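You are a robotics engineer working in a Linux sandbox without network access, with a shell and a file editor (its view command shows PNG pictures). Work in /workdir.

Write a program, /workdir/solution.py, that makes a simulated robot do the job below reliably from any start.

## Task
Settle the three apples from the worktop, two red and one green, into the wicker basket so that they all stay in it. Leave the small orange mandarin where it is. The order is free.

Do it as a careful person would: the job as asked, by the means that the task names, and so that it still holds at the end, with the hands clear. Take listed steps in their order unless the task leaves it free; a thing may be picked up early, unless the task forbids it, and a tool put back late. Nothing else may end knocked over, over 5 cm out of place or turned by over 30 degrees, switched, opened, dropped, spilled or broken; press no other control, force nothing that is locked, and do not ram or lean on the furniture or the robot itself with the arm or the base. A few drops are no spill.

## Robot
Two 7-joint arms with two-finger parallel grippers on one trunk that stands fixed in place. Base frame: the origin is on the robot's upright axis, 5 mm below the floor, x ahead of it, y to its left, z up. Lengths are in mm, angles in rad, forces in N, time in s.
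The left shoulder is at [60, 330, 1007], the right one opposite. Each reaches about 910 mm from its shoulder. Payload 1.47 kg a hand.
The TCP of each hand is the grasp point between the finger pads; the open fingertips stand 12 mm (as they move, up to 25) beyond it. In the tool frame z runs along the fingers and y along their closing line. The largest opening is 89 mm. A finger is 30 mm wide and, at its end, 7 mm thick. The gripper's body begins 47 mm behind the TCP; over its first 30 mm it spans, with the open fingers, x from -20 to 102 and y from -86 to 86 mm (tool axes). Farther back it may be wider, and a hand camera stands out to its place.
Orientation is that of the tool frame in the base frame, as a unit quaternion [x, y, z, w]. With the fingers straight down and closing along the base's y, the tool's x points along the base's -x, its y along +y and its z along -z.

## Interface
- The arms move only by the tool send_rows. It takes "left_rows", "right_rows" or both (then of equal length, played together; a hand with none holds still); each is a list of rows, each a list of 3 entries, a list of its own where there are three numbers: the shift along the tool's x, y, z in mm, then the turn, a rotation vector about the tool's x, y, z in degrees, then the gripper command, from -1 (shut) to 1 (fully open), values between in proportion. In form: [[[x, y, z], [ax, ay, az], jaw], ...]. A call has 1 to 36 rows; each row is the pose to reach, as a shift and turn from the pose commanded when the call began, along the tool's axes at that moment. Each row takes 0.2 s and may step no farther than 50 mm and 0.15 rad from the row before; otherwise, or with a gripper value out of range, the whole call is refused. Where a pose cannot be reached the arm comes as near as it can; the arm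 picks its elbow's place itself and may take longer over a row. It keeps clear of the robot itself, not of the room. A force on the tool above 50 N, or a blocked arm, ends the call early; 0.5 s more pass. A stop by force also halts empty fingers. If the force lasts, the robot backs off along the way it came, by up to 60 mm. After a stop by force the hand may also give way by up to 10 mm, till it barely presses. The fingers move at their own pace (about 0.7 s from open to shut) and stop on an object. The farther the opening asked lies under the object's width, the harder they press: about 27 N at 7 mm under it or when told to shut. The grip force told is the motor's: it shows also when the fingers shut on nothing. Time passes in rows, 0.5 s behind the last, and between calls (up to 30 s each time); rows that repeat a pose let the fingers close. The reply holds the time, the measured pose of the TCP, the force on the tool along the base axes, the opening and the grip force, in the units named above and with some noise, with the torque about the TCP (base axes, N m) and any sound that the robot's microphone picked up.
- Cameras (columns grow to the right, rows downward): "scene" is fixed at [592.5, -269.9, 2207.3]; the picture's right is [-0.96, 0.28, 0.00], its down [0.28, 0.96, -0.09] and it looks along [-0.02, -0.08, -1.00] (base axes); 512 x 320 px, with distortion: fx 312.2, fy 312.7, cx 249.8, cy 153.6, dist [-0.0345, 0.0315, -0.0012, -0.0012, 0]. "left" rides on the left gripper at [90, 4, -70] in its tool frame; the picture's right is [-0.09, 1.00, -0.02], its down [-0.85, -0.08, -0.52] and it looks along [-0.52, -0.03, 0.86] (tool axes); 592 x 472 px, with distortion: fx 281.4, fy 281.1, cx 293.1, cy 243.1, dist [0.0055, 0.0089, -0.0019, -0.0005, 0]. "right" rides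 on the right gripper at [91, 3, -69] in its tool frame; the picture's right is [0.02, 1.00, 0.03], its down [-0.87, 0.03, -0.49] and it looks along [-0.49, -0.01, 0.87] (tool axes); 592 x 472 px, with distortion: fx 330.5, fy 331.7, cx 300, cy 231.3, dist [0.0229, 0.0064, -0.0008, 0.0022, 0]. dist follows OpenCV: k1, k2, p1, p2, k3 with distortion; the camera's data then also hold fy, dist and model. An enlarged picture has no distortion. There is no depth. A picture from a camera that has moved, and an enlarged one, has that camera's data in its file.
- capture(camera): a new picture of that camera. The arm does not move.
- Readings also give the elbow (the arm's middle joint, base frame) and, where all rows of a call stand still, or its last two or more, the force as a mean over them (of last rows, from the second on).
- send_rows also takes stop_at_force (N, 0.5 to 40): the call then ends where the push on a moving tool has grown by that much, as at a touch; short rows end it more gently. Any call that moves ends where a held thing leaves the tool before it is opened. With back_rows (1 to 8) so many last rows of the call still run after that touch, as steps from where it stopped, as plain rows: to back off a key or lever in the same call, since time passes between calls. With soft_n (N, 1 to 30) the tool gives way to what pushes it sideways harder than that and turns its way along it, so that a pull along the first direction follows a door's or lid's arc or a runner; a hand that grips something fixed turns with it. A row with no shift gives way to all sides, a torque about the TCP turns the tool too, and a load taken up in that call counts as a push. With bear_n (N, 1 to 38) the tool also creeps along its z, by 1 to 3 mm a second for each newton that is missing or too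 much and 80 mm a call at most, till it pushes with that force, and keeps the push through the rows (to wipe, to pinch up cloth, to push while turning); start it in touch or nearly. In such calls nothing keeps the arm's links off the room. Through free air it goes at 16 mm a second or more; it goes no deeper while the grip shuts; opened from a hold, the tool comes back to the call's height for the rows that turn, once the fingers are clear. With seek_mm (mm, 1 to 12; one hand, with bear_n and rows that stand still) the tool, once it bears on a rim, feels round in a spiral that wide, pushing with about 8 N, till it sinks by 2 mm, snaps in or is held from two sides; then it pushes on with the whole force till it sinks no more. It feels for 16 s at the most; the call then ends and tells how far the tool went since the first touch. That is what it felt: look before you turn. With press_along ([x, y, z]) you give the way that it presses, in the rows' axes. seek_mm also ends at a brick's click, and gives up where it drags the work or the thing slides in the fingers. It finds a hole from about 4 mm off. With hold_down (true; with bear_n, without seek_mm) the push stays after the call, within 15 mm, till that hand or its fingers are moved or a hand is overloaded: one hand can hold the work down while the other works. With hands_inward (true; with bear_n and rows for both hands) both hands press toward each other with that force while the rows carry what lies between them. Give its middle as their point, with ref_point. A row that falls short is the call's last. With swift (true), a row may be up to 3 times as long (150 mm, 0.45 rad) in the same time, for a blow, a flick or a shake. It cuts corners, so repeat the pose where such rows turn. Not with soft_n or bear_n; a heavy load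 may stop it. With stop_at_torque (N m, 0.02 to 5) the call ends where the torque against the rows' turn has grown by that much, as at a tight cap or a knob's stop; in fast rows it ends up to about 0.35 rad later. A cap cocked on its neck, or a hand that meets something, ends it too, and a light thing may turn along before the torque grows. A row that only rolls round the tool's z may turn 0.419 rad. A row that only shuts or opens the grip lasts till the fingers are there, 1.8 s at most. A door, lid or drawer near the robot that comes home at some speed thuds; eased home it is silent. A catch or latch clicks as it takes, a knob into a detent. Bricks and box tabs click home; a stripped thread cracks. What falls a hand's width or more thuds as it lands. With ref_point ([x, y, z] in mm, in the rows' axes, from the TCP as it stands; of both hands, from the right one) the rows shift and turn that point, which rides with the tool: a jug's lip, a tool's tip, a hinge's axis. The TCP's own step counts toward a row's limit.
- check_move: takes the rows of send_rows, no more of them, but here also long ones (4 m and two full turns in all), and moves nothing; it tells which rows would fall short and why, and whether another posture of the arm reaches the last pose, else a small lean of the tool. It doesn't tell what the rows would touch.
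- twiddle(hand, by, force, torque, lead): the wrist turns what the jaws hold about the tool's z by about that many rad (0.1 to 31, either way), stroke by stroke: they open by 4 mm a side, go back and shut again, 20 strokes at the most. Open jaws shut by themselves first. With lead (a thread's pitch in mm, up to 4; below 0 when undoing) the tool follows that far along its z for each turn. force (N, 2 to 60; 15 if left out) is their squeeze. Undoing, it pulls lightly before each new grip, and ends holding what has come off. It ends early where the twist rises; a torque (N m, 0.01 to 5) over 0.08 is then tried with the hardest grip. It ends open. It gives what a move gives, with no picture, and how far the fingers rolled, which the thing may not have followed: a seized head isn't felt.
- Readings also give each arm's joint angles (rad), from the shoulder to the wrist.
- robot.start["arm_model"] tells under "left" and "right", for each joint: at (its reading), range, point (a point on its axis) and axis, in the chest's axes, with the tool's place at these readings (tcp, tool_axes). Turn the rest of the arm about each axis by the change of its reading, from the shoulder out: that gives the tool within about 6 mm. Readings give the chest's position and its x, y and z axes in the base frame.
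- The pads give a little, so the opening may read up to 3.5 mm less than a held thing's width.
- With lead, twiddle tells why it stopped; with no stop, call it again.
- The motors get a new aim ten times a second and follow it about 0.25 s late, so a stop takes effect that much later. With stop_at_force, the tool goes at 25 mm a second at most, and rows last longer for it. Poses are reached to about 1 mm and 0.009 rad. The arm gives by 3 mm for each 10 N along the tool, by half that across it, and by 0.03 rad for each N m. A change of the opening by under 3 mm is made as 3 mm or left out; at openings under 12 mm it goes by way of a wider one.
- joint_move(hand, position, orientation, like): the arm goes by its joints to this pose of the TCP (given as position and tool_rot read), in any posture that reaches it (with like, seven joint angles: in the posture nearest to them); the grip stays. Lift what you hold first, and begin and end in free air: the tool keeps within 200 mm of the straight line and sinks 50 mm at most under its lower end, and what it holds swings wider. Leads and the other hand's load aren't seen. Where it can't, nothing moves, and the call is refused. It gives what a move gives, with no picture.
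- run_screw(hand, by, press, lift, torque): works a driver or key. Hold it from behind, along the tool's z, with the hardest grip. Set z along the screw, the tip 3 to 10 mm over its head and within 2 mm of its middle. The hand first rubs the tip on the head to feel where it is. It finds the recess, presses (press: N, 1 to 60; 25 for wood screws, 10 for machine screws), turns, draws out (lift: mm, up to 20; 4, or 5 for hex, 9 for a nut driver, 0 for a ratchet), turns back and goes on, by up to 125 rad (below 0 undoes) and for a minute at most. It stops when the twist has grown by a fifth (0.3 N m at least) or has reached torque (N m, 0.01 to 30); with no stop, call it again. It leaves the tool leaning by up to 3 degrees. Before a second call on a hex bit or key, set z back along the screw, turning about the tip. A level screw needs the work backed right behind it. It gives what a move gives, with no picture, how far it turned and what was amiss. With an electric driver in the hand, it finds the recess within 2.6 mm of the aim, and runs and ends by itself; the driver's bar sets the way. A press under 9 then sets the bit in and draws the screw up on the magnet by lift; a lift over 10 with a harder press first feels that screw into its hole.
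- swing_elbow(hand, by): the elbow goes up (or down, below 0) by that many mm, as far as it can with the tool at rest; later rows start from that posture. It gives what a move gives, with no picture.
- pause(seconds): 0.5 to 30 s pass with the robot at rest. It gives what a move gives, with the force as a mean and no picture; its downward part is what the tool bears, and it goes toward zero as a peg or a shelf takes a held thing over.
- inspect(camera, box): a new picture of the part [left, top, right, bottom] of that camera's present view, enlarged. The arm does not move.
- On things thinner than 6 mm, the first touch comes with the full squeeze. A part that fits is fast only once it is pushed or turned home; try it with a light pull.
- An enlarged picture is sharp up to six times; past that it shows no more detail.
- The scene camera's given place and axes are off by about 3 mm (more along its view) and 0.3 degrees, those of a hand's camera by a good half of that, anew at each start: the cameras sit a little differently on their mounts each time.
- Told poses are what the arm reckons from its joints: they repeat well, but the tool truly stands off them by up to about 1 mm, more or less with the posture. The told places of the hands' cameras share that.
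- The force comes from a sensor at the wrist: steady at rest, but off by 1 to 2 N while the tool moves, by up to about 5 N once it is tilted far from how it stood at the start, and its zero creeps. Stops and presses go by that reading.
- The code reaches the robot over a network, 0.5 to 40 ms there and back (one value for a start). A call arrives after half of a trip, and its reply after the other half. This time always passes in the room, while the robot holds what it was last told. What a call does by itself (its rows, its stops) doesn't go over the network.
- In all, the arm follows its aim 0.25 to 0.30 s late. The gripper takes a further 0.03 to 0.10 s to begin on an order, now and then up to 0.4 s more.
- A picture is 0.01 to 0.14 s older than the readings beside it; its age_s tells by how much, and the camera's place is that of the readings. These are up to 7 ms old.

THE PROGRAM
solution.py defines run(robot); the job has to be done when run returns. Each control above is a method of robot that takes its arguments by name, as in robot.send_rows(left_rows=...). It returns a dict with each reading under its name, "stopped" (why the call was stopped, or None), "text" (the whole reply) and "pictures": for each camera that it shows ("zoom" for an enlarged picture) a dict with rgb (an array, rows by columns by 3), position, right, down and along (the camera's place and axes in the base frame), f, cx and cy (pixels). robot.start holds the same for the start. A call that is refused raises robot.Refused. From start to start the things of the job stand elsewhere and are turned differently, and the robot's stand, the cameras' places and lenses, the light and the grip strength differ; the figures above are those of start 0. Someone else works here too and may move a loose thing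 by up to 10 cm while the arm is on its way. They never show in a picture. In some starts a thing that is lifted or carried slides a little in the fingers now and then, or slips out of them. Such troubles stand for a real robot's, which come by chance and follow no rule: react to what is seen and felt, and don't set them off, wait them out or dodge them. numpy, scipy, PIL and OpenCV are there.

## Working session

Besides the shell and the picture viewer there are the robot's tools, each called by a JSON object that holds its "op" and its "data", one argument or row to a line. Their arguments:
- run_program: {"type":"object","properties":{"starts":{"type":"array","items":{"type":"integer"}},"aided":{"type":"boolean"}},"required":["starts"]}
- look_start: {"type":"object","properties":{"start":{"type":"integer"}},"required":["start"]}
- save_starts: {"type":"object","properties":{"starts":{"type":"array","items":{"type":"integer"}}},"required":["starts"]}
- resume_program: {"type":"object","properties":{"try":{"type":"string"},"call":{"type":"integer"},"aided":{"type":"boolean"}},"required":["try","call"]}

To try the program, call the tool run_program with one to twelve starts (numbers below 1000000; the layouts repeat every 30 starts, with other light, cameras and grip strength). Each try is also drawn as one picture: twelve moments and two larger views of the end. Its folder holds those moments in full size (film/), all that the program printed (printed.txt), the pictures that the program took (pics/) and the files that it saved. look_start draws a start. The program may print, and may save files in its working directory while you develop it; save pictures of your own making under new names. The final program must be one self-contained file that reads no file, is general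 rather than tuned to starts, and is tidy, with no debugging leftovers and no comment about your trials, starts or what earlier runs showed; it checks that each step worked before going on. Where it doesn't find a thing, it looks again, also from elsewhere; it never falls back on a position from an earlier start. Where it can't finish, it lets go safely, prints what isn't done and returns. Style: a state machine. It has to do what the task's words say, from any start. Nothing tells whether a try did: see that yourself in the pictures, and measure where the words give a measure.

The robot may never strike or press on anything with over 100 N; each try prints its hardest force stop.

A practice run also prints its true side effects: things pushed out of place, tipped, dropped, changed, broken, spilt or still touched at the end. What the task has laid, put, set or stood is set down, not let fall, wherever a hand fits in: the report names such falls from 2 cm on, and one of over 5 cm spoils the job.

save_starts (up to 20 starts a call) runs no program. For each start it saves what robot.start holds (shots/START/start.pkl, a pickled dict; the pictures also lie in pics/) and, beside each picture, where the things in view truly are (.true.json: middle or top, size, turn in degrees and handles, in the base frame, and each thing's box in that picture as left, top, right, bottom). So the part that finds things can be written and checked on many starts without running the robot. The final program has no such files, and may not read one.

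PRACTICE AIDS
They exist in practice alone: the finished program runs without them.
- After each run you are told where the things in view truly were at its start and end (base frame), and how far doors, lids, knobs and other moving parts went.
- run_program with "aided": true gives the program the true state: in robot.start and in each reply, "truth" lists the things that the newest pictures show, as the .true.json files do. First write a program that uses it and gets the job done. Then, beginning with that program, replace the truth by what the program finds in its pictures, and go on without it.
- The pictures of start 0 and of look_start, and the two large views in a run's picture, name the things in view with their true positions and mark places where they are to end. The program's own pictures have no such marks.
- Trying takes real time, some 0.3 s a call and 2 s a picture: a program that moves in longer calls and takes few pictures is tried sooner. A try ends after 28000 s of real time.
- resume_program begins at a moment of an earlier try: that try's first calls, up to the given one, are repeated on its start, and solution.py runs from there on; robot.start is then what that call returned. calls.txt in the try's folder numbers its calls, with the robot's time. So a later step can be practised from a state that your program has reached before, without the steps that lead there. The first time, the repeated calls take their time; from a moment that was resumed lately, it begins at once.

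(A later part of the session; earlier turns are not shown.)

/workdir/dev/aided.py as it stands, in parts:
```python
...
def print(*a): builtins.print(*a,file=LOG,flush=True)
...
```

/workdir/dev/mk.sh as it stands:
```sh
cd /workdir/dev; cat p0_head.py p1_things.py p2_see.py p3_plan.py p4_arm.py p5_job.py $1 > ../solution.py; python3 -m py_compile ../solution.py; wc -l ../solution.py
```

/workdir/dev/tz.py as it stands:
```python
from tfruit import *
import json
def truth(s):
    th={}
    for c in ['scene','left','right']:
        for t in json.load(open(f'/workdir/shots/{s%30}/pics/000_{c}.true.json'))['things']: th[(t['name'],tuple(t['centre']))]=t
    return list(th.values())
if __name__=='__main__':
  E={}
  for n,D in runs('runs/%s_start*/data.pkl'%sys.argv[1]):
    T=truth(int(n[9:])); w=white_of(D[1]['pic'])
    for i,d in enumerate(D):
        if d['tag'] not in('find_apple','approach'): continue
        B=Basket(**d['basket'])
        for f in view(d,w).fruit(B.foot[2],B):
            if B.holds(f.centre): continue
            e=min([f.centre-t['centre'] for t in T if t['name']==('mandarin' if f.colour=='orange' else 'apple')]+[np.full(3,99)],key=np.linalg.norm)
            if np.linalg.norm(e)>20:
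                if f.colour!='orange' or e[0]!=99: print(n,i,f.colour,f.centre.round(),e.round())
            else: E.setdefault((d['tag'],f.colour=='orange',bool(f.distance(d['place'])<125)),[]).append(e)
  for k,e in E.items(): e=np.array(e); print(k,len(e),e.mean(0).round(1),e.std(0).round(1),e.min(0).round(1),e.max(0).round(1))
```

View /workdir/runs/022_start20/film.png

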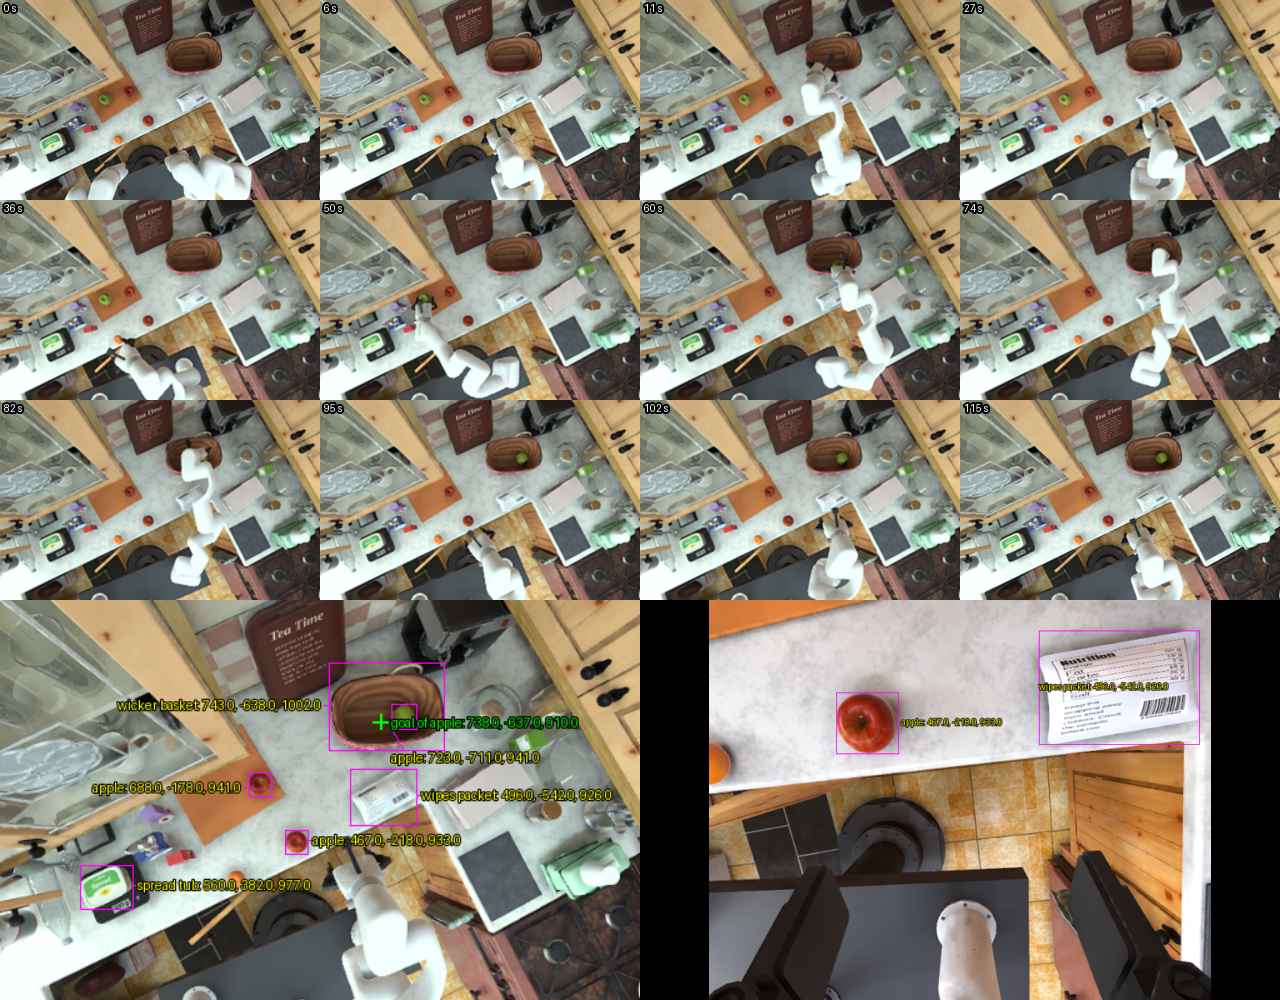

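View /workdir/runs/022_start29/film.png

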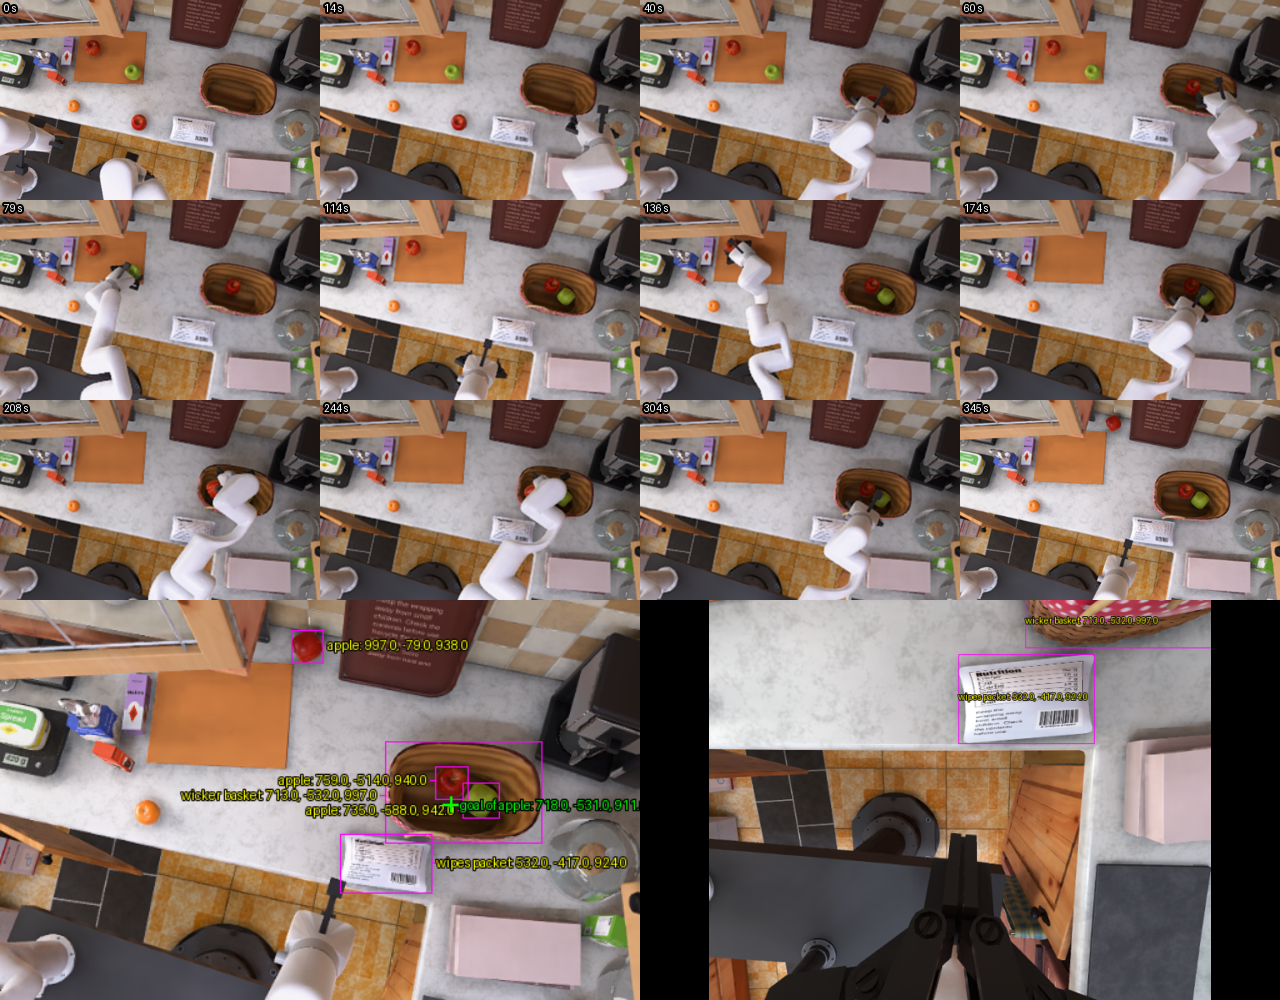

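```bash
cd /workdir && cp solution.py dev/sol_022.py; ls runs/022_start20 runs/022_start20/pics; cat runs/022_start29/printed.txt; cat runs/022_start29/calls.txt | awk '{printf "%s:%s:%s ", $1,$2,$4}'; cat dev/mont.py
```

```text
runs/022_start20:
calls.txt
film
film.png
pics
printed.txt
solution.py

runs/022_start20/pics:
000_left.json
000_left.png
000_right.json
000_right.png
000_scene.json
000_scene.png
004_scene.json
004_scene.png
006_right.json
006_right.png
009_right.json
009_right.png
011_right.json
011_right.png
013_right.json
013_right.png
016_right.json
016_right.png
018_right.json
018_right.png
020_right.json
020_right.png
023_right.json
023_right.png
025_right.json
025_right.png
027_right.json
027_right.png
030_right.json
030_right.png
032_right.json
032_right.png
036_right.json
036_right.png
039_right.json
039_right.png
045_right.json
045_right.png
048_right.json
048_right.png
057_right.json
057_right.png
060_right.json
060_right.png
062_right.json
062_right.png
065_right.json
065_right.png
067_right.json
067_right.png
069_right.json
069_right.png
072_right.json
072_right.png
074_right.json
074_right.png
076_right.json
076_right.png
080_right.json
080_right.png
GIVE_UP: the apple has left the hand
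Not done. Apples not seen in the basket: 1 red.
1:2.8:send_rows 2:6.2:joint_move 3:6.2:capture 4:8.8:send_rows 5:8.8:capture 6:11.2:send_rows 7:11.2:capture 8:14.2:send_rows 9:14.2:capture 10:15.9:send_rows 11:15.9:capture 12:19.2:send_rows 13:19.2:capture 14:21.3:send_rows 15:21.3:capture 16:23.8:send_rows 17:23.8:capture 18:26.4:send_rows 19:26.4:capture 20:31.8:send_rows 21:31.9:capture 22:33.4:send_rows 23:36.0:send_rows 24:39.7:send_rows 25:39.7:capture 26:44.8:send_rows 27:44.8:capture 28:52.5:send_rows 29:53.6:send_rows 30:55.0:send_rows 31:59.5:send_rows 32:60.9:send_rows 33:63.6:send_rows 34:63.6:capture 35:67.0:send_rows 36:67.0:capture 37:71.6:send_rows 38:73.6:swing_elbow 39:73.6:capture 40:78.9:send_rows 41:78.9:capture 42:80.5:send_rows 43:83.2:send_rows 44:88.1:send_rows 45:88.1:capture 46:92.1:send_rows 47:92.2:capture 48:99.5:send_rows 49:101.2:send_rows 50:102.5:send_rows 51:107.0:send_rows 52:108.4:send_rows 53:111.7:send_rows 54:111.7:capture 55:114.5:send_rows 56:119.4:joint_move 57:122.4:send_rows 58:122.4:capture 59:127.4:send_rows 60:127.4:capture 61:129.0:send_rows 62:129.0:capture 63:134.5:send_rows 64:134.5:capture 65:136.1:send_rows 66:138.8:send_rows 67:146.3:send_rows 68:146.3:capture 69:149.6:send_rows 70:149.6:capture 71:156.6:send_rows 72:160.3:send_rows 73:162.9:send_rows 74:162.9:capture 75:165.4:send_rows 76:165.4:capture 77:169.7:send_rows 78:172.3:send_rows 79:174.2:send_rows 80:174.2:capture 81:177.6:send_rows 82:177.6:capture 83:181.6:send_rows 84:184.1:send_rows 85:186.8:send_rows 86:186.9:capture 87:189.8:send_rows 88:189.8:capture 89:192.7:send_rows 90:194.6:send_rows 91:197.0:send_rows 92:197.0:capture 93:200.0:send_rows 94:200.0:capture 95:204.8:send_rows 96:207.5:send_rows 97:210.1:send_rows 98:210.1:capture 99:212.7:send_rows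 100:212.7:capture 101:216.2:send_rows 102:218.5:send_rows 103:220.5:send_rows 104:220.5:capture 105:223.5:send_rows 106:223.5:capture 107:226.4:send_rows 108:228.4:send_rows 109:230.7:send_rows 110:230.7:capture 111:233.3:send_rows 112:233.3:capture 113:236.7:send_rows 114:239.1:send_rows 115:241.1:send_rows 116:241.1:capture 117:243.8:send_rows 118:243.8:capture 119:246.7:send_rows 120:248.6:send_rows 121:250.8:send_rows 122:250.8:capture 123:253.9:send_rows 124:254.0:capture 125:256.9:send_rows 126:258.8:send_rows 127:261.4:send_rows 128:261.4:capture 129:264.7:send_rows 130:264.8:capture 131:269.0:send_rows 132:271.6:send_rows 133:274.3:send_rows 134:274.3:capture 135:277.1:send_rows 136:277.1:capture 137:279.9:send_rows 138:281.9:send_rows 139:284.2:send_rows 140:284.2:capture 141:287.0:send_rows 142:287.0:capture 143:290.3:send_rows 144:292.5:send_rows 145:294.6:send_rows 146:294.6:capture 147:297.4:send_rows 148:297.4:capture 149:300.1:send_rows 150:302.0:send_rows 151:304.2:send_rows 152:304.2:capture 153:307.1:send_rows 154:307.1:capture 155:309.6:send_rows 156:311.6:send_rows 157:313.9:send_rows 158:313.9:capture 159:316.6:send_rows 160:316.6:capture 161:319.2:send_rows 162:321.2:send_rows 163:323.1:send_rows 164:323.1:capture 165:326.1:send_rows 166:326.1:capture 167:328.6:send_rows 168:330.5:send_rows 169:332.9:send_rows 170:332.9:capture 171:335.8:send_rows 172:335.8:capture 173:338.2:send_rows 174:339.9:send_rows 175:341.8:send_rows 176:344.6:send_rows import sys
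from PIL import Image, ImageDraw
out,cols,sc=sys.argv[1],int(sys.argv[2]),float(sys.argv[3]); fs=sys.argv[4:]
ims=[Image.open(f).convert('RGB') for f in fs]
ims=[i.resize((int(i.width*sc),int(i.height*sc)),Image.LANCZOS) for i in ims]
w=max(i.width for i in ims);h=max(i.height for i in ims)
W=Image.new('RGB',(w*cols,h*((len(ims)+cols-1)//cols)))
for k,(i,f) in enumerate(zip(ims,fs)):
    d=ImageDraw.Draw(i); s=f.replace('runs/','').replace('/pics','').replace('.png',''); d.rectangle([0,0,6*len(s),11],fill=0); d.text((0,0),s,fill=(255,255,0))
    W.paste(i,(w*(k%cols),h*(k//cols)))
W.save('/workdir/pics/'+out+'.png')
```

```bash
cd /workdir && sh dev/mk.sh spy.py && python3 dev/mont.py m20 3 0.7 runs/022_start20/pics/{006,016,018,020,032,036}_right.png && ls runs/022_start29/pics/*_right.png | sed -n 17,34p
```

```text
1076 ../solution.py
runs/022_start29/pics/058_right.png
runs/022_start29/pics/060_right.png
runs/022_start29/pics/069_right.png
runs/022_start29/pics/075_right.png
runs/022_start29/pics/077_right.png
runs/022_start29/pics/080_right.png
runs/022_start29/pics/082_right.png
runs/022_start29/pics/088_right.png
runs/022_start29/pics/090_right.png
runs/022_start29/pics/095_right.png
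runs/022_start29/pics/098_right.png
runs/022_start29/pics/103_right.png
runs/022_start29/pics/105_right.png
runs/022_start29/pics/110_right.png
runs/022_start29/pics/112_right.png
runs/022_start29/pics/117_right.png
runs/022_start29/pics/119_right.png
runs/022_start29/pics/124_right.png
```

{"op": "run_program", "data": {
  "starts": [20,29,24],
  "aided": true
}}

```text
start 20: the program ran to its end; ended at 128 s after 71 calls; force stops 0; side effects: none; picture: runs/023_start20/film.png
truly, at the start (base frame, mm): apple middle [689.0, -178.0, 941.0], turned 62.0 degrees; wicker basket middle [743.0, -638.0, 1002.0], turned 75.0 degrees; apple middle [707.0, -10.0, 941.0], turned -54.0 degrees; apple middle [467.0, -218.0, 933.0], turned -26.0 degrees; mandarin middle [427.0, 9.0, 924.0], turned -133.0 degrees; raisins pack middle [556.0, 139.0, 963.0], turned -92.0 degrees
truly, at the end (base frame, mm): apple middle [689.0, -178.0, 941.0], turned 62.0 degrees; wicker basket middle [743.0, -638.0, 1002.0], turned 75.0 degrees; apple middle [719.0, -727.0, 939.0], turned -1.0 degrees; apple middle [467.0, -218.0, 933.0], turned -26.0 degrees; wipes packet middle [496.0, -542.0, 926.0], turned 97.0 degrees; kitchen scale tare button middle [491.0, 316.0, 947.0], slid to -0.0 (shut 0.0, open 2.0); spread tub middle [560.0, 382.0, 977.0], turned -86.0 degrees
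truly, parts that move: kitchen scale tare button slides from 0 (shut) to 2 (open) mm: -0 at the start, -0 to -0 on the way, -0 at the end; filter basket slides from 0 (shut) to 125 (open) mm: 0 at the start, 0 to 0 on the way, 0 at the end; pod drawer slides from 0 (shut) to 85 (open) mm: 0 at the start, 0 to 0 on the way, 0 at the end; coffee maker switch turns from 0 (shut) to 22 (open) degrees: 0 at the start, 0 to 0 on the way, 0 at the end
No further apple is to be seen within reach.
Not done. Apples not seen in the basket: 2 red.
15 states 127.6 cpu 8

start 29: the program ran to its end; ended at 180 s after 83 calls; force stops 0; side effects: none; picture: runs/023_start29/film.png
truly, at the start (base frame, mm): apple middle [783.0, 164.0, 942.0], turned 36.0 degrees; wicker basket middle [748.0, -552.0, 997.0], turned -85.0 degrees; apple middle [721.0, -65.0, 942.0], turned -2.0 degrees; apple middle [497.0, -169.0, 935.0], turned 164.0 degrees; mandarin middle [481.0, 156.0, 924.0], turned -74.0 degrees
truly, at the end (base frame, mm): apple middle [725.0, -537.0, 942.0], turned -122.0 degrees; wicker basket middle [749.0, -550.0, 997.0], turned -86.0 degrees; apple middle [772.0, -601.0, 942.0], turned 171.0 degrees; apple middle [796.0, -534.0, 940.0], turned 143.0 degrees; wipes packet middle [534.0, -417.0, 924.0], turned 98.0 degrees
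truly, parts that move: filter basket slides from 0 (shut) to 125 (open) mm: 0 at the start, 0 to 0 on the way, 0 at the end; coffee maker switch turns from 0 (shut) to 22 (open) degrees: 0 at the start, 0 to 0 on the way, 0 at the end; kitchen scale tare button slides from 0 (shut) to 2 (open) mm: -0 at the start, -0 to -0 on the way, -0 at the end
All three apples are seen lying in the basket.
28 states 180.5 cpu 9

start 24: the program ran to its end; ended at 173 s after 83 calls; force stops 0; side effects: none; picture: runs/023_start24/film.png
truly, at the start (base frame, mm): apple middle [677.0, 48.0, 949.0], turned -17.0 degrees; wicker basket middle [705.0, -645.0, 1009.0], turned -96.0 degrees; apple middle [719.0, -165.0, 949.0], turned -21.0 degrees; apple middle [460.0, -74.0, 941.0], turned -148.0 degrees; mandarin middle [472.0, 103.0, 932.0], turned -40.0 degrees
truly, at the end (base frame, mm): apple middle [714.0, -554.0, 947.0], turned -120.0 degrees; wicker basket middle [705.0, -645.0, 1009.0], turned -96.0 degrees; apple middle [731.0, -667.0, 948.0], turned -66.0 degrees; apple middle [675.0, -716.0, 947.0], turned 170.0 degrees; wipes packet middle [515.0, -483.0, 933.0], turned -82.0 degrees; kitchen scale tare button middle [498.0, 372.0, 956.0], slid to -0.0 (shut 0.0, open 2.0); spread tub middle [566.0, 439.0, 986.0], turned -85.0 degrees
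truly, parts that move: kitchen scale tare button slides from 0 (shut) to 2 (open) mm: -0 at the start, -0 to -0 on the way, -0 at the end; filter basket slides from 0 (shut) to 125 (open) mm: 0 at the start, 0 to 0 on the way, 0 at the end
All three apples are seen lying in the basket.
25 states 172.6 cpu 9
```

View /workdir/pics/m20.png

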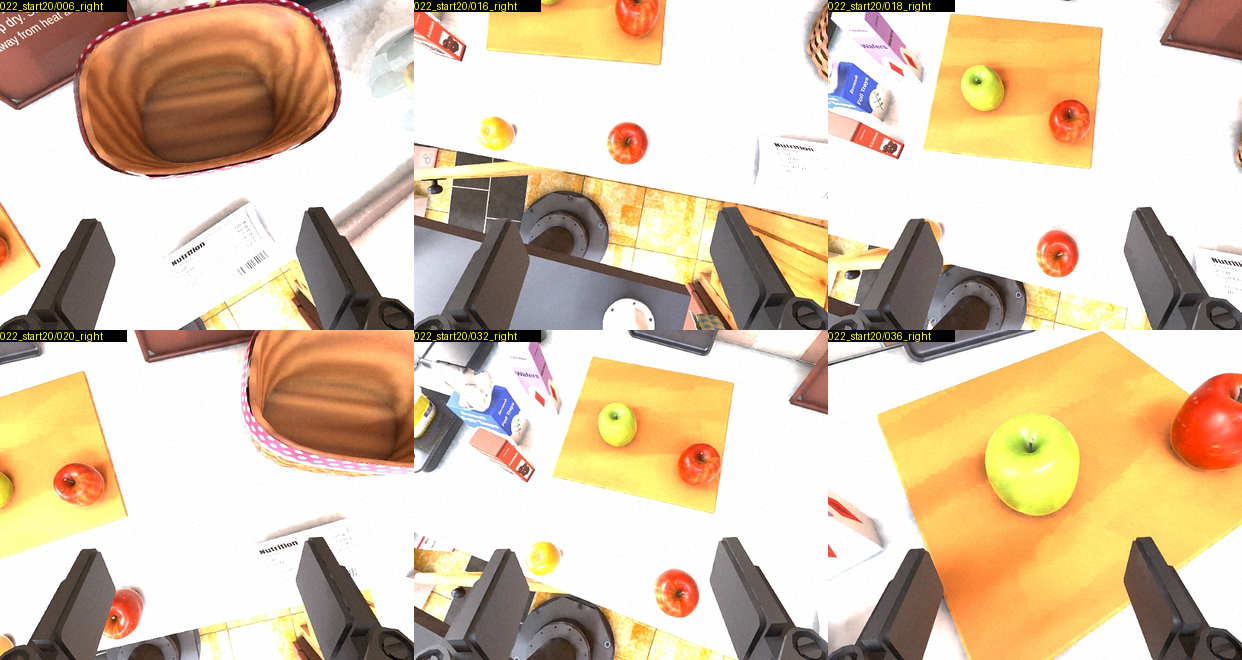

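```bash
cd /workdir && ls shots | tr '\n' ' '; python3 - <<'EOF'
import glob,numpy as np
from PIL import Image
for d in sorted(glob.glob('runs/019_*')+glob.glob('runs/02[012]_*')+glob.glob('runs/01[56]_*')):
    fs=sorted(glob.glob(d+'/pics/*_right.png'))
    out=[]
    for f in [fs[0],fs[1],fs[5],fs[6],fs[-1]]:
        a=np.array(Image.open(f).convert('RGB')).reshape(-1,3)
        out.append('%3d/%3d/%2d'%(a.mean(),np.percentile(a.min(1),85),100*(a.max(1)>252).mean()))
    print(d[5:],*out)
EOF
python3 dev/mont.py m29 4 0.53 runs/022_start29/pics/{000,060,075,077,080,082,088,090,095,098,103,105}_right.png; cat runs/023_start29/log.txt | cut -c1-230 | tail -62
```

```text
0 1 10 11 12 13 14 15 16 17 18 19 2 3 4 5 6 7 8 9 015_start1 119/183/ 0 118/197/ 4 121/182/ 0 129/183/ 0 120/200/ 2
015_start8 133/219/ 5 130/222/ 4 157/250/18 143/227/ 2 127/218/ 3
016_start10 129/182/ 0 111/175/ 0 140/193/ 3 140/194/ 0 132/210/ 7
016_start12 116/185/ 0 123/198/ 0 120/189/ 4 130/199/ 5 123/197/ 0
016_start14 140/215/13 144/236/24 138/206/ 8 147/230/21 135/220/16
016_start15 121/200/ 1 119/199/ 0 119/187/ 0 131/201/ 0 128/213/ 3
016_start17 120/188/ 1 117/190/ 1 123/189/ 0 127/187/ 0 118/194/ 1
016_start18 131/189/ 0 126/197/ 0 141/203/ 4 140/204/ 1 127/201/ 1
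016_start30 116/190/ 4 141/230/19 145/225/15 138/224/15 133/216/ 4
016_start32 125/190/ 1 116/190/ 0 128/187/ 0 127/188/ 0 117/198/ 1
016_start33 126/194/ 1 116/184/ 0 119/182/ 0 129/192/ 0 120/192/ 1
016_start35 108/173/ 0 130/213/ 0 117/180/ 0 120/182/ 0 119/195/ 0
016_start36 126/191/ 2 137/217/ 7 139/205/ 4 147/213/ 7 140/226/12
016_start7 125/201/ 2 118/202/ 2 132/207/ 2 144/214/ 3 122/209/ 3
019_start16 144/225/12 122/207/ 2 121/188/ 0 141/217/ 7 139/234/14
019_start19 145/227/13 129/209/ 4 141/231/14 144/237/16 130/210/ 5
019_start31 132/212/ 7 126/204/ 4 147/228/14 154/234/16 139/226/12
019_start34 131/201/ 4 124/209/ 2 129/204/ 1 135/202/ 1 116/199/ 0
019_start37 127/196/ 3 113/196/ 0 144/221/ 5 142/206/ 0 119/202/ 0
019_start38 112/173/ 0  95/155/ 0 123/176/ 0 145/193/ 3 106/173/ 0
019_start39 117/178/ 0 127/209/ 3 136/205/ 5 124/188/ 0 139/226/12
019_start40 129/192/ 0 110/184/ 0 113/168/ 0 126/193/ 0 122/201/ 2
019_start41 108/174/ 0 124/211/ 1 136/205/ 0 131/200/ 0 110/188/ 0
019_start42 120/185/ 0 105/170/ 0 117/181/ 0 124/190/ 0 105/169/ 0
019_start43 119/195/ 0 111/186/ 0 133/211/ 0 136/203/ 0 125/209/ 1
019_start44 116/188/ 0 110/184/ 0 131/199/ 0 126/191/ 0 119/196/ 0
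020_start60 113/174/ 0 118/194/ 1 146/223/10 152/231/ 8 120/196/ 1
020_start61 111/175/ 0 114/188/ 0 106/164/ 0 131/195/ 0 114/189/ 0
020_start62 150/243/13 151/252/21 125/194/ 0 160/242/14 145/247/15
020_start63 111/183/ 0 111/184/ 0 133/206/ 2 131/201/ 0 117/194/ 0
020_start64 130/204/ 2 125/215/ 4 135/212/ 3 135/207/ 5 120/209/ 2
020_start65 115/181/ 0 106/171/ 0 125/194/ 0 113/176/ 0 108/173/ 0
021_start66 102/163/ 0 108/179/ 0 109/170/ 0 137/206/ 0 104/175/ 0
021_start67 129/191/ 4 123/196/ 0 133/197/ 0 143/205/ 2 130/206/ 4
021_start68 132/203/ 2 118/191/ 1 128/194/ 0 142/213/ 3 130/209/ 4
021_start69 107/164/ 0 113/181/ 0 138/205/ 3 141/208/ 1 122/191/ 1
021_start70 120/175/ 0 119/187/ 2 135/193/ 3 151/216/ 9 119/187/ 1
021_start71 135/212/ 8 127/204/ 2 139/205/ 4 134/205/ 0 131/210/ 5
021_start72 117/180/ 0 108/183/ 0 140/212/ 3 154/228/ 7 123/205/ 1
021_start73 124/202/ 1 124/211/ 7 133/213/ 1 135/199/ 1 121/207/ 4
021_start74 117/188/ 1 112/185/ 1 122/190/ 1 117/183/ 1 103/173/ 0
021_start75 119/184/ 0 120/194/ 2 132/202/ 2 146/210/ 2 123/199/ 2
021_start77 139/217/ 9 130/207/ 5 161/243/22 153/222/15 127/203/ 1
021_start78 120/179/ 0 123/196/ 1 138/199/ 1 141/205/ 4 139/223/ 6
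022_start20 200/254/63 178/255/43 195/255/57 205/255/66 176/254/49
022_start21 115/176/ 0 104/164/ 0 110/169/ 0 128/192/ 0 108/170/ 0
022_start22 127/189/ 0 122/185/ 0 125/180/ 0 131/185/ 0 125/189/ 0
022_start23 122/184/ 1 109/170/ 0 110/166/ 0 122/185/ 0 123/190/ 1
022_start24 173/253/41 159/253/30 179/254/48 171/254/44 169/254/37
022_start25 120/190/ 1 108/172/ 0 127/198/ 0 146/211/ 2 120/190/ 0
022_start26 129/196/ 2 116/183/ 0 141/205/ 2 149/213/ 5 135/214/ 4
022_start27 118/174/ 0 100/158/ 0 121/174/ 0 123/167/ 0 120/185/ 0
022_start28 138/209/13 130/210/14 143/213/16 149/217/16 122/199/ 5
022_start29 126/199/ 0 127/206/ 1 114/177/ 0 126/190/ 2  68/168/ 0
LET_GO
    103.0 send_rows  [749, -614, 953] w 80.8 F [0.0, -0.3, 0.1] J [-0.6, 1.1, 0.9, 0.7, -1.0, 1.4, -0.8]  a[783, 164, 942] w[749, -552, 997] a[769, -601, 943] a[796, -536, 940]
    107.4 send_rows  [739, -595, 1110] w 80.8 F [-0.1, 0.6, 0.0] J [-0.6, 0.8, 0.8, 0.8, -1.0, 1.4, -0.8]  a[783, 164, 942] w[749, -552, 997] a[772, -603, 942] a[796, -535, 940]
    108.7 send_rows  [739, -595, 1109] w 88.7 F [-0.2, 0.7, -0.1] J [-0.6, 0.8, 0.8, 0.8, -1.0, 1.4, -0.8]  a[783, 164, 942] w[749, -552, 997] a[772, -603, 942] a[796, -535, 940]
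  -> CHECK_BASKET B [753.3, -551.0, 95.7, 904.8] 0.954 (-1,) [('r', [795, -535, 945]), ('r', [775, 160, 953]), ('o', [482, 153, 931])] 
CHECK_BASKET
    112.1 send_rows  [592, -500, 1255] w 88.7 F [0.3, 0.4, -0.2] J [-1.5, -0.4, 1.0, 1.7, 0.5, 1.0, -0.3]  
    pic 18 right a[783, 164, 942] w[749, -552, 997] a[772, -603, 942] a[796, -535, 940]
  -> FIND_APPLE B [753.0, -550.6, 94.9, 904.8] 0.954 (-1,) [('r', [794, -534, 949]), ('g', [769, -601, 952]), ('r', [775, 160, 953]), ('o', [482, 153, 931])] 
FIND_APPLE
    116.1 send_rows  [471, -49, 1256] w 88.7 F [0.2, 0.9, -0.1] J [-0.6, -0.9, 0.8, 2.1, 1.3, 0.9, -0.8]  
    117.7 swing_elbow  [471, -50, 1256] w 88.7 F [0.5, 0.3, -0.2] J [0.1, -0.6, 0.4, 2.2, 0.5, 0.4, -0.4]  
    pic 19 right a[783, 164, 942] w[749, -552, 997] a[772, -603, 942] a[796, -535, 940]
  -> APPROACH B [753.0, -550.6, 94.9, 904.8] 0.954 (-1,) [('r', [771, 159, 957]), ('o', [480, 154, 930]), ('r', [794, -534, 949]), ('g', [769, -601, 952])] 
APPROACH
    122.6 send_rows  [728, 69, 1006] w 88.7 F [0.5, 0.9, 0.1] J [0.1, 0.7, 0.6, 1.4, 1.1, 0.4, -1.6]  
    pic 20 right a[783, 164, 942] w[749, -552, 997] a[772, -603, 942] a[796, -535, 940]
  -> APPROACH B [753.0, -550.6, 94.9, 904.8] 0.954 (-1,) [('r', [781, 164, 945]), ('o', [480, 154, 930]), ('r', [794, -534, 949]), ('g', [769, -601, 952])] 
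APPROACH
    124.2 send_rows  [738, 75, 994] w 88.7 F [0.4, 1.0, 0.1] J [0.1, 0.8, 0.5, 1.4, 1.0, 0.4, -1.6]  
    pic 21 right a[783, 164, 942] w[749, -552, 997] a[772, -603, 942] a[796, -535, 940]
  -> GRIP B [753.0, -550.6, 94.9, 904.8] 0.954 (-1,) [('r', [781, 163, 946]), ('o', [480, 154, 930]), ('r', [794, -534, 949]), ('g', [769, -601, 952])] 
GRIP
    129.7 send_rows 3.0 [781, 163, 946] w 88.7 F [0.7, 0.9, -0.3] J [0.4, 1.2, 0.4, 0.7, 0.8, 0.5, -1.3]  a[783, 164, 942] w[749, -552, 997] a[772, -603, 942] a[796, -535, 940]
    pic 22 right a[783, 164, 942] w[749, -552, 997] a[772, -603, 942] a[796, -535, 940]
    131.0 send_rows  [781, 163, 947] w 71.6 F [0.6, 0.6, -0.2] J [0.4, 1.2, 0.4, 0.7, 0.8, 0.5, -1.3]  a[783, 164, 942] w[749, -552, 997] a[772, -603, 942] a[796, -535, 940]
    133.8 send_rows  [738, 75, 993] w 71.6 F [0.5, 0.8, -1.9] J [0.1, 0.8, 0.6, 1.4, 1.0, 0.4, -1.6]  a[740, 76, 989] w[749, -552, 997] a[772, -603, 942] a[796, -535, 940]
  -> CARRY B [753.0, -550.6, 94.9, 904.8] 0.954 (-1,) [('o', [480, 154, 930]), ('r', [794, -534, 949]), ('g', [769, -601, 952])] 
CARRY
    141.3 send_rows  [641, -515, 1175] w 70.7 F [0.3, 0.1, -1.9] J [-0.3, 0.0, 0.0, 1.7, -0.0, 0.8, -0.0]  
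    pic 23 right a[637, -514, 1167] w[749, -552, 997] a[772, -603, 942] a[796, -535, 940]
  -> SET_DOWN B [754.0, -550.3, 95.1, 904.8] 0.954 (-1,) [('r', [796, -533, 945]), ('g', [768, -601, 955]), ('o', [480, 154, 930])] 
SET_DOWN
    144.3 send_rows  [738, -470, 1110] w 70.7 F [0.3, 0.1, -2.2] J [-0.3, 0.7, 0.0, 0.8, 0.2, 1.4, 0.7]  a[735, -464, 1105] w[749, -552, 997] a[772, -603, 942] a[796, -535, 940]
    pic 24 right a[735, -463, 1105] w[749, -552, 997] a[772, -603, 942] a[796, -535, 940]
    150.8 send_rows 3.0 [745, -467, 975] w 70.7 F [0.1, -0.3, -2.6] J [-0.2, 0.7, -0.0, 1.0, 0.1, 1.2, 0.7] STOP stopped in row 30 (right hand): the force on the tool changed by as much as was asked; the commanded a[742, -460, 970
  EARLY 27.81987873308333 spot [88. -0. 44.]
    154.6 send_rows  [738, -469, 1110] w 70.7 F [-0.2, 0.5, -1.8] J [-0.3, 0.7, -0.0, 0.8, 0.2, 1.4, 0.7]  a[735, -462, 1105] w[749, -550, 997] a[772, -601, 942] a[795, -534, 940]
  -> CARRY B [754.0, -550.3, 95.1, 904.8] 0.954 (-1,) [('r', [796, -533, 945]), ('g', [768, -601, 955]), ('o', [480, 154, 930])] 
CARRY
    157.1 send_rows  [640, -515, 1174] w 70.7 F [0.1, 0.0, -2.2] J [-0.3, 0.0, -0.0, 1.7, 0.0, 0.8, 0.0]  
    pic 25 right a[637, -514, 1166] w[749, -550, 997] a[772, -601, 942] a[795, -534, 940]
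  -> SET_DOWN B [753.5, -549.2, 95.2, 904.8] 0.954 (-1,) [('r', [797, -532, 945]), ('g', [771, -600, 945]), ('o', [480, 154, 930])] 
SET_DOWN
    159.6 send_rows  [719, -530, 1110] w 70.7 F [-0.3, 0.1, -2.0] J [-0.3, 0.6, -0.0, 0.8, 0.0, 1.4, 0.2]  a[714, -527, 1103] w[749, -550, 997] a[772, -601, 942] a[795, -534, 940]
    pic 26 right a[714, -527, 1103] w[749, -550, 997] a[772, -601, 942] a[795, -534, 940]
    166.6 send_rows 3.0 [720, -530, 959] w 70.7 F [-0.2, 0.2, -1.9] J [-0.3, 0.9, -0.0, 0.7, 0.0, 1.5, 0.2]  a[713, -527, 954] w[749, -550, 997] a[772, -601, 942] a[795, -534, 940]
    168.5 send_rows 3.0 [720, -531, 951] w 70.7 F [0.2, 0.1, -0.1] J [-0.3, 0.9, -0.0, 0.7, 0.0, 1.5, 0.2] STOP stopped in row 7 (right hand): the force on the tool changed by as much as was asked; the commanded  a[713, -528, 947]
  EARLY 4.319878733083328 spot [22. 33. 44.]
  -> LET_GO B [753.5, -549.2, 95.2, 904.8] 0.954 (-1,) [('r', [797, -532, 945]), ('g', [771, -600, 945]), ('o', [480, 154, 930])] 
LET_GO
    169.9 send_rows  [720, -531, 951] w 80.8 F [-0.5, -0.4, 0.2] J [-0.3, 0.9, -0.0, 0.7, 0.0, 1.5, 0.2]  a[726, -537, 942] w[749, -550, 997] a[772, -601, 942] a[796, -534, 940]
    174.2 send_rows  [719, -530, 1109] w 80.8 F [-0.3, 0.3, 0.0] J [-0.3, 0.6, -0.0, 0.8, 0.0, 1.4, 0.2]  a[725, -537, 942] w[749, -550, 997] a[772, -601, 942] a[796, -534, 940]
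    175.6 send_rows  [719, -530, 1109] w 88.7 F [-0.3, 0.3, 0.1] J [-0.3, 0.6, -0.0, 0.8, 0.0, 1.4, 0.2]  a[725, -537, 942] w[749, -550, 997] a[772, -601, 942] a[796, -534, 940]
  -> CHECK_BASKET B [753.5, -549.2, 95.2, 904.8] 0.954 (-1,) [('r', [797, -532, 945]), ('g', [771, -600, 945]), ('o', [480, 154, 930])] 
CHECK_BASKET
    177.7 send_rows  [592, -498, 1256] w 88.7 F [-0.2, 0.2, -0.2] J [-0.3, -0.2, -0.0, 1.7, -0.0, 0.9, 0.0]  
    pic 27 right a[725, -537, 942] w[749, -550, 997] a[772, -601, 942] a[796, -534, 940]
  -> WITHDRAW B [753.7, -548.5, 94.6, 904.8] 0.954 (-1,) [('r', [801, -532, 945]), ('r', [721, -533, 956]), ('g', [773, -602, 945]), ('o', [480, 154, 930])] 
WITHDRAW
    180.5 send_rows  [369, -331, 1230] w 88.7 F [0.4, 0.5, 0.1] J [-0.1, -0.8, 0.1, 2.1, 0.1, 1.4, -0.1]  
  -> END B [753.7, -548.5, 94.6, 904.8] 0.954 (-1,) [('r', [801, -532, 945]), ('r', [721, -533, 956]), ('g', [773, -602, 945]), ('o', [480, 154, 930])] 
```

View /workdir/pics/m29.png

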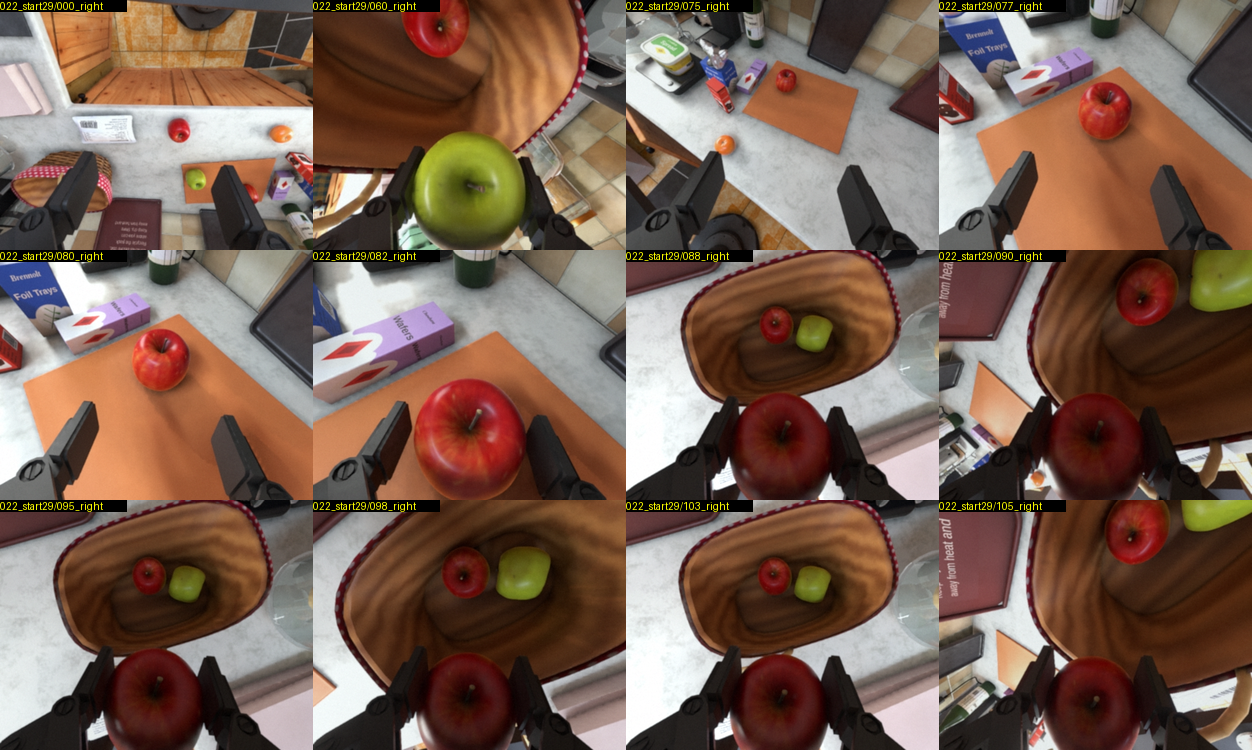

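```bash
cd /workdir && fs=$(ls runs/022_start29/pics/*_right.png | sed -n '31,70p' | awk 'NR%2==0' | head -16); python3 dev/mont.py m29 4 0.53 $fs; ls runs/022_start29/film; grep -n -A3 'EARLY' runs/023_start29/log.txt | cut -c1-200 | head -12; cat dev/tclear.py
```

```text
00_0s.png
01_14s.png
02_40s.png
03_60s.png
04_79s.png
05_114s.png
06_136s.png
07_174s.png
08_208s.png
09_244s.png
10_304s.png
11_345s.png
44:  EARLY 6.419878733083351 spot [  0. -33.  44.]
45-  -> LET_GO B [752.9, -551.4, 95.5, 904.8] 0.954 (-1,) [('o', [480, 153, 929]), ('r', [775, 159, 953]), ('g', [720, -64, 945])] 
46-LET_GO
47-    55.2 send_rows  [785, -548, 953] w 81.3 F [0.2, 0.5, -0.4] J [-0.6, 0.9, 0.3, 1.0, 0.2, 1.0, -1.0]  a[783, 164, 942] w[749, -552, 997] a[721, -65, 942] a[795, -536, 940]
--
79:  EARLY 6.019878733083374 spot [-66.  11.  44.]
80-  -> LET_GO B [753.3, -551.0, 95.7, 904.8] 0.954 (-1,) [('r', [795, -535, 945]), ('r', [775, 160, 953]), ('o', [482, 153, 931])] 
81-LET_GO
82-    103.0 send_rows  [749, -614, 953] w 80.8 F [0.0, -0.3, 0.1] J [-0.6, 1.1, 0.9, 0.7, -1.0, 1.4, -0.8]  a[783, 164, 942] w[749, -552, 997] a[769, -601, 943] a[796, -536, 940]
--
117:  EARLY 27.81987873308333 spot [88. -0. 44.]
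118-    154.6 send_rows  [738, -469, 1110] w 70.7 F [-0.2, 0.5, -1.8] J [-0.3, 0.7, -0.0, 0.8, 0.2, 1.4, 0.7]  a[735, -462, 1105] w[749, -550, 997] a[772, -601, 942] a[795, -534, 940]
from tz import *
TT={}
for n,D in runs('runs/0[01][567]_start*/data.pkl'):
    for d in D:
        for t in d.get('truth') or []: TT.setdefault(int(n[9:])%30,{}).setdefault(t['name'],t)
for s in range(20):
    for t in truth(s): TT.setdefault(s,{}).setdefault(t['name'],t)
def box(t,P):
    y=np.radians(t.get('yaw') or 0);A=np.array([[np.cos(y),np.sin(y),0],[-np.sin(y),np.cos(y),0],[0,0,1]])
    if 'size' not in t: return np.full(len(P),999.)
    if t['name'] in('tea tray','baking tray'):
        a=A[0]*np.sign(A[0,1]); n=np.cross(a,UP); c,s=np.cos(np.radians(t['tilt'])),np.sin(np.radians(t['tilt'])); A=np.array([a,c*n+s*UP,-s*n+c*UP])
    return np.linalg.norm(np.maximum(np.abs((P-t['centre'])@A.T)-np.array(t['size'])/2,0),axis=-1)
print([s for s in TT if 'wafers pack' not in TT[s]],[s for s in TT if 'filter coffee maker' not in TT[s]])
C=[];print(TT[6]['baking tray'])
for n,D in runs('runs/%s_start*/data.pkl'%sys.argv[1]):
    R={};w0=white_of(D[1]['pic'])
    for i,d in enumerate(D):
        p=Pose(d['place'],d['axes']);w,f=arm_shape(p); P=np.vstack([p.to_base(HAND[:,:3]),w,w-100*f,w-200*f]);r=np.r_[HAND[:,3],65,55,55]
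        for k,t in TT[int(n[9:])%30].items():
            if k in('apple','wicker basket') or 'board' in k or 'mat' in k: continue
            g=box(t,P)-r
            if g.min()<R.get(k,(60,))[0]: R[k]=(round(g.min()),d['tag'],i,int(g.argmin()))
        if d['tag'] in('find_apple','approach'):
            e,k=view(d,w0).rim_edge(Basket(**d['basket']),8)
            if k: C.append((len(e),int(k)))
    print(n,R)
```

View /workdir/pics/m29.png

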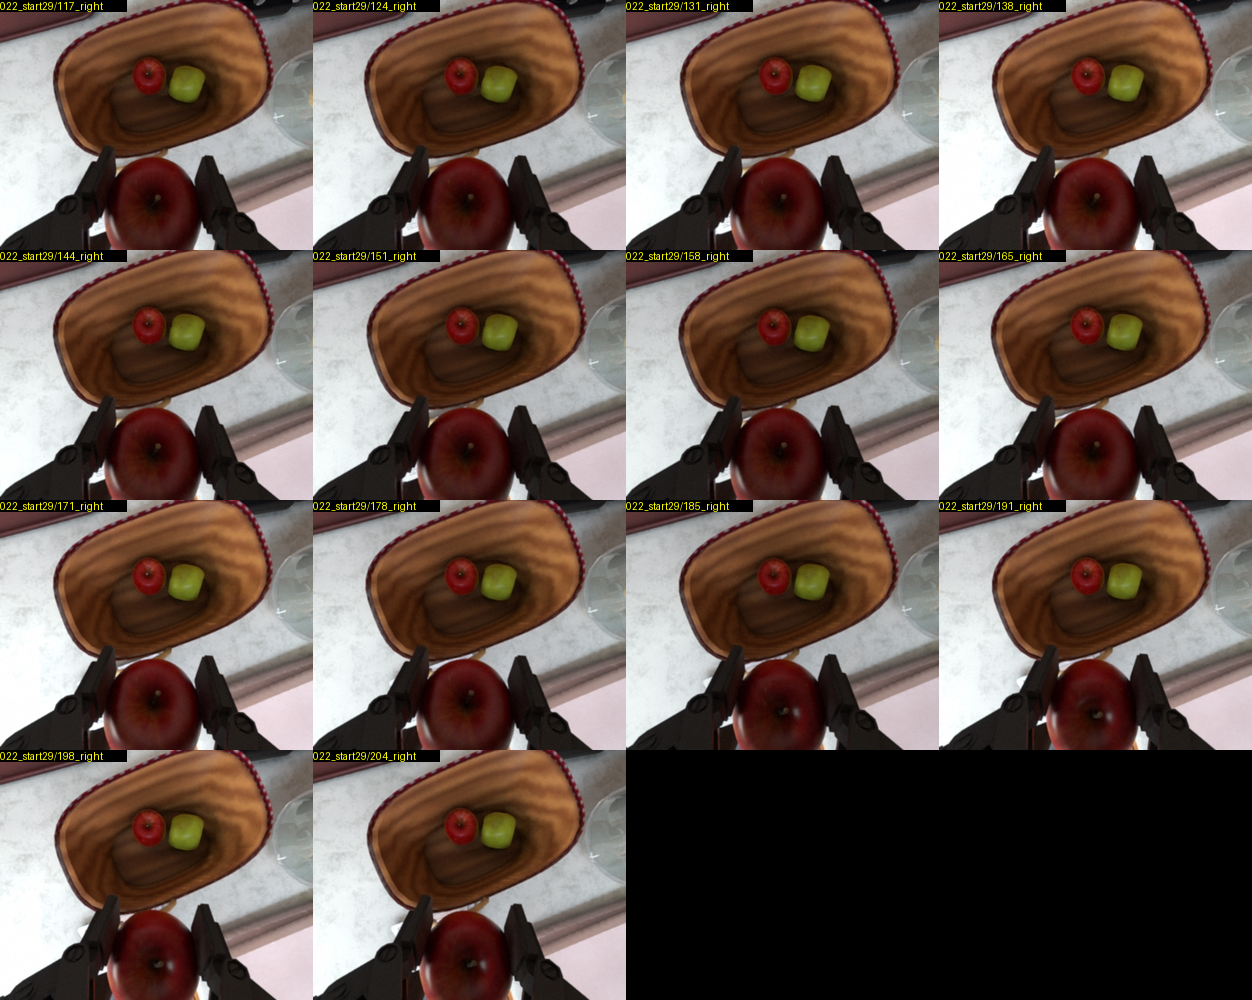

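{"op": "save_starts", "data": {
  "starts": [1000,1001,1002,1003,1004,1005,1006,1007,1008,1009,1010,1011,1012,1013,1014,1015,1016,1017,1018,1019]
}}

```text
shots/1000: start.pkl, pics/000_scene.true.json, pics/000_right.true.json, pics/000_left.true.json
shots/1001: start.pkl, pics/000_scene.true.json, pics/000_right.true.json, pics/000_left.true.json
shots/1002: start.pkl, pics/000_scene.true.json, pics/000_right.true.json, pics/000_left.true.json
shots/1003: start.pkl, pics/000_scene.true.json, pics/000_right.true.json, pics/000_left.true.json
shots/1004: start.pkl, pics/000_scene.true.json, pics/000_right.true.json, pics/000_left.true.json
shots/1005: start.pkl, pics/000_scene.true.json, pics/000_right.true.json, pics/000_left.true.json
shots/1006: start.pkl, pics/000_scene.true.json, pics/000_right.true.json, pics/000_left.true.json
shots/1007: start.pkl, pics/000_scene.true.json, pics/000_right.true.json, pics/000_left.true.json
shots/1008: start.pkl, pics/000_scene.true.json, pics/000_right.true.json, pics/000_left.true.json
shots/1009: start.pkl, pics/000_scene.true.json, pics/000_right.true.json, pics/000_left.true.json
shots/1010: start.pkl, pics/000_scene.true.json, pics/000_right.true.json, pics/000_left.true.json
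shots/1011: start.pkl, pics/000_scene.true.json, pics/000_right.true.json, pics/000_left.true.json
shots/1012: start.pkl, pics/000_scene.true.json, pics/000_right.true.json, pics/000_left.true.json
shots/1013: start.pkl, pics/000_scene.true.json, pics/000_right.true.json, pics/000_left.true.json
shots/1014: start.pkl, pics/000_scene.true.json, pics/000_right.true.json, pics/000_left.true.json
shots/1015: start.pkl, pics/000_scene.true.json, pics/000_right.true.json, pics/000_left.true.json
shots/1016: start.pkl, pics/000_scene.true.json, pics/000_right.true.json, pics/000_left.true.json
shots/1017: start.pkl, pics/000_scene.true.json, pics/000_right.true.json, pics/000_left.true.json
shots/1018: start.pkl, pics/000_scene.true.json, pics/000_right.true.json, pics/000_left.true.json
shots/1019: start.pkl, pics/000_scene.true.json, pics/000_right.true.json, pics/000_left.true.json
```

{"op": "save_starts", "data": {
  "starts": [1020,1021,1022,1023,1024,1025,1026,1027,1028,1029,1030,1031,1032,1033,1034,1035,1036,1037,1038,1039]
}}

```text
shots/1020: start.pkl, pics/000_scene.true.json, pics/000_right.true.json, pics/000_left.true.json
shots/1021: start.pkl, pics/000_scene.true.json, pics/000_right.true.json, pics/000_left.true.json
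shots/1022: start.pkl, pics/000_scene.true.json, pics/000_right.true.json, pics/000_left.true.json
shots/1023: start.pkl, pics/000_scene.true.json, pics/000_right.true.json, pics/000_left.true.json
shots/1024: start.pkl, pics/000_scene.true.json, pics/000_right.true.json, pics/000_left.true.json
shots/1025: start.pkl, pics/000_scene.true.json, pics/000_right.true.json, pics/000_left.true.json
shots/1026: start.pkl, pics/000_scene.true.json, pics/000_right.true.json, pics/000_left.true.json
shots/1027: start.pkl, pics/000_scene.true.json, pics/000_right.true.json, pics/000_left.true.json
shots/1028: start.pkl, pics/000_scene.true.json, pics/000_right.true.json, pics/000_left.true.json
shots/1029: start.pkl, pics/000_scene.true.json, pics/000_right.true.json, pics/000_left.true.json
shots/1030: start.pkl, pics/000_scene.true.json, pics/000_right.true.json, pics/000_left.true.json
shots/1031: start.pkl, pics/000_scene.true.json, pics/000_right.true.json, pics/000_left.true.json
shots/1032: start.pkl, pics/000_scene.true.json, pics/000_right.true.json, pics/000_left.true.json
shots/1033: start.pkl, pics/000_scene.true.json, pics/000_right.true.json, pics/000_left.true.json
shots/1034: start.pkl, pics/000_scene.true.json, pics/000_right.true.json, pics/000_left.true.json
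shots/1035: start.pkl, pics/000_scene.true.json, pics/000_right.true.json, pics/000_left.true.json
shots/1036: start.pkl, pics/000_scene.true.json, pics/000_right.true.json, pics/000_left.true.json
shots/1037: start.pkl, pics/000_scene.true.json, pics/000_right.true.json, pics/000_left.true.json
shots/1038: start.pkl, pics/000_scene.true.json, pics/000_right.true.json, pics/000_left.true.json
shots/1039: start.pkl, pics/000_scene.true.json, pics/000_right.true.json, pics/000_left.true.json
```

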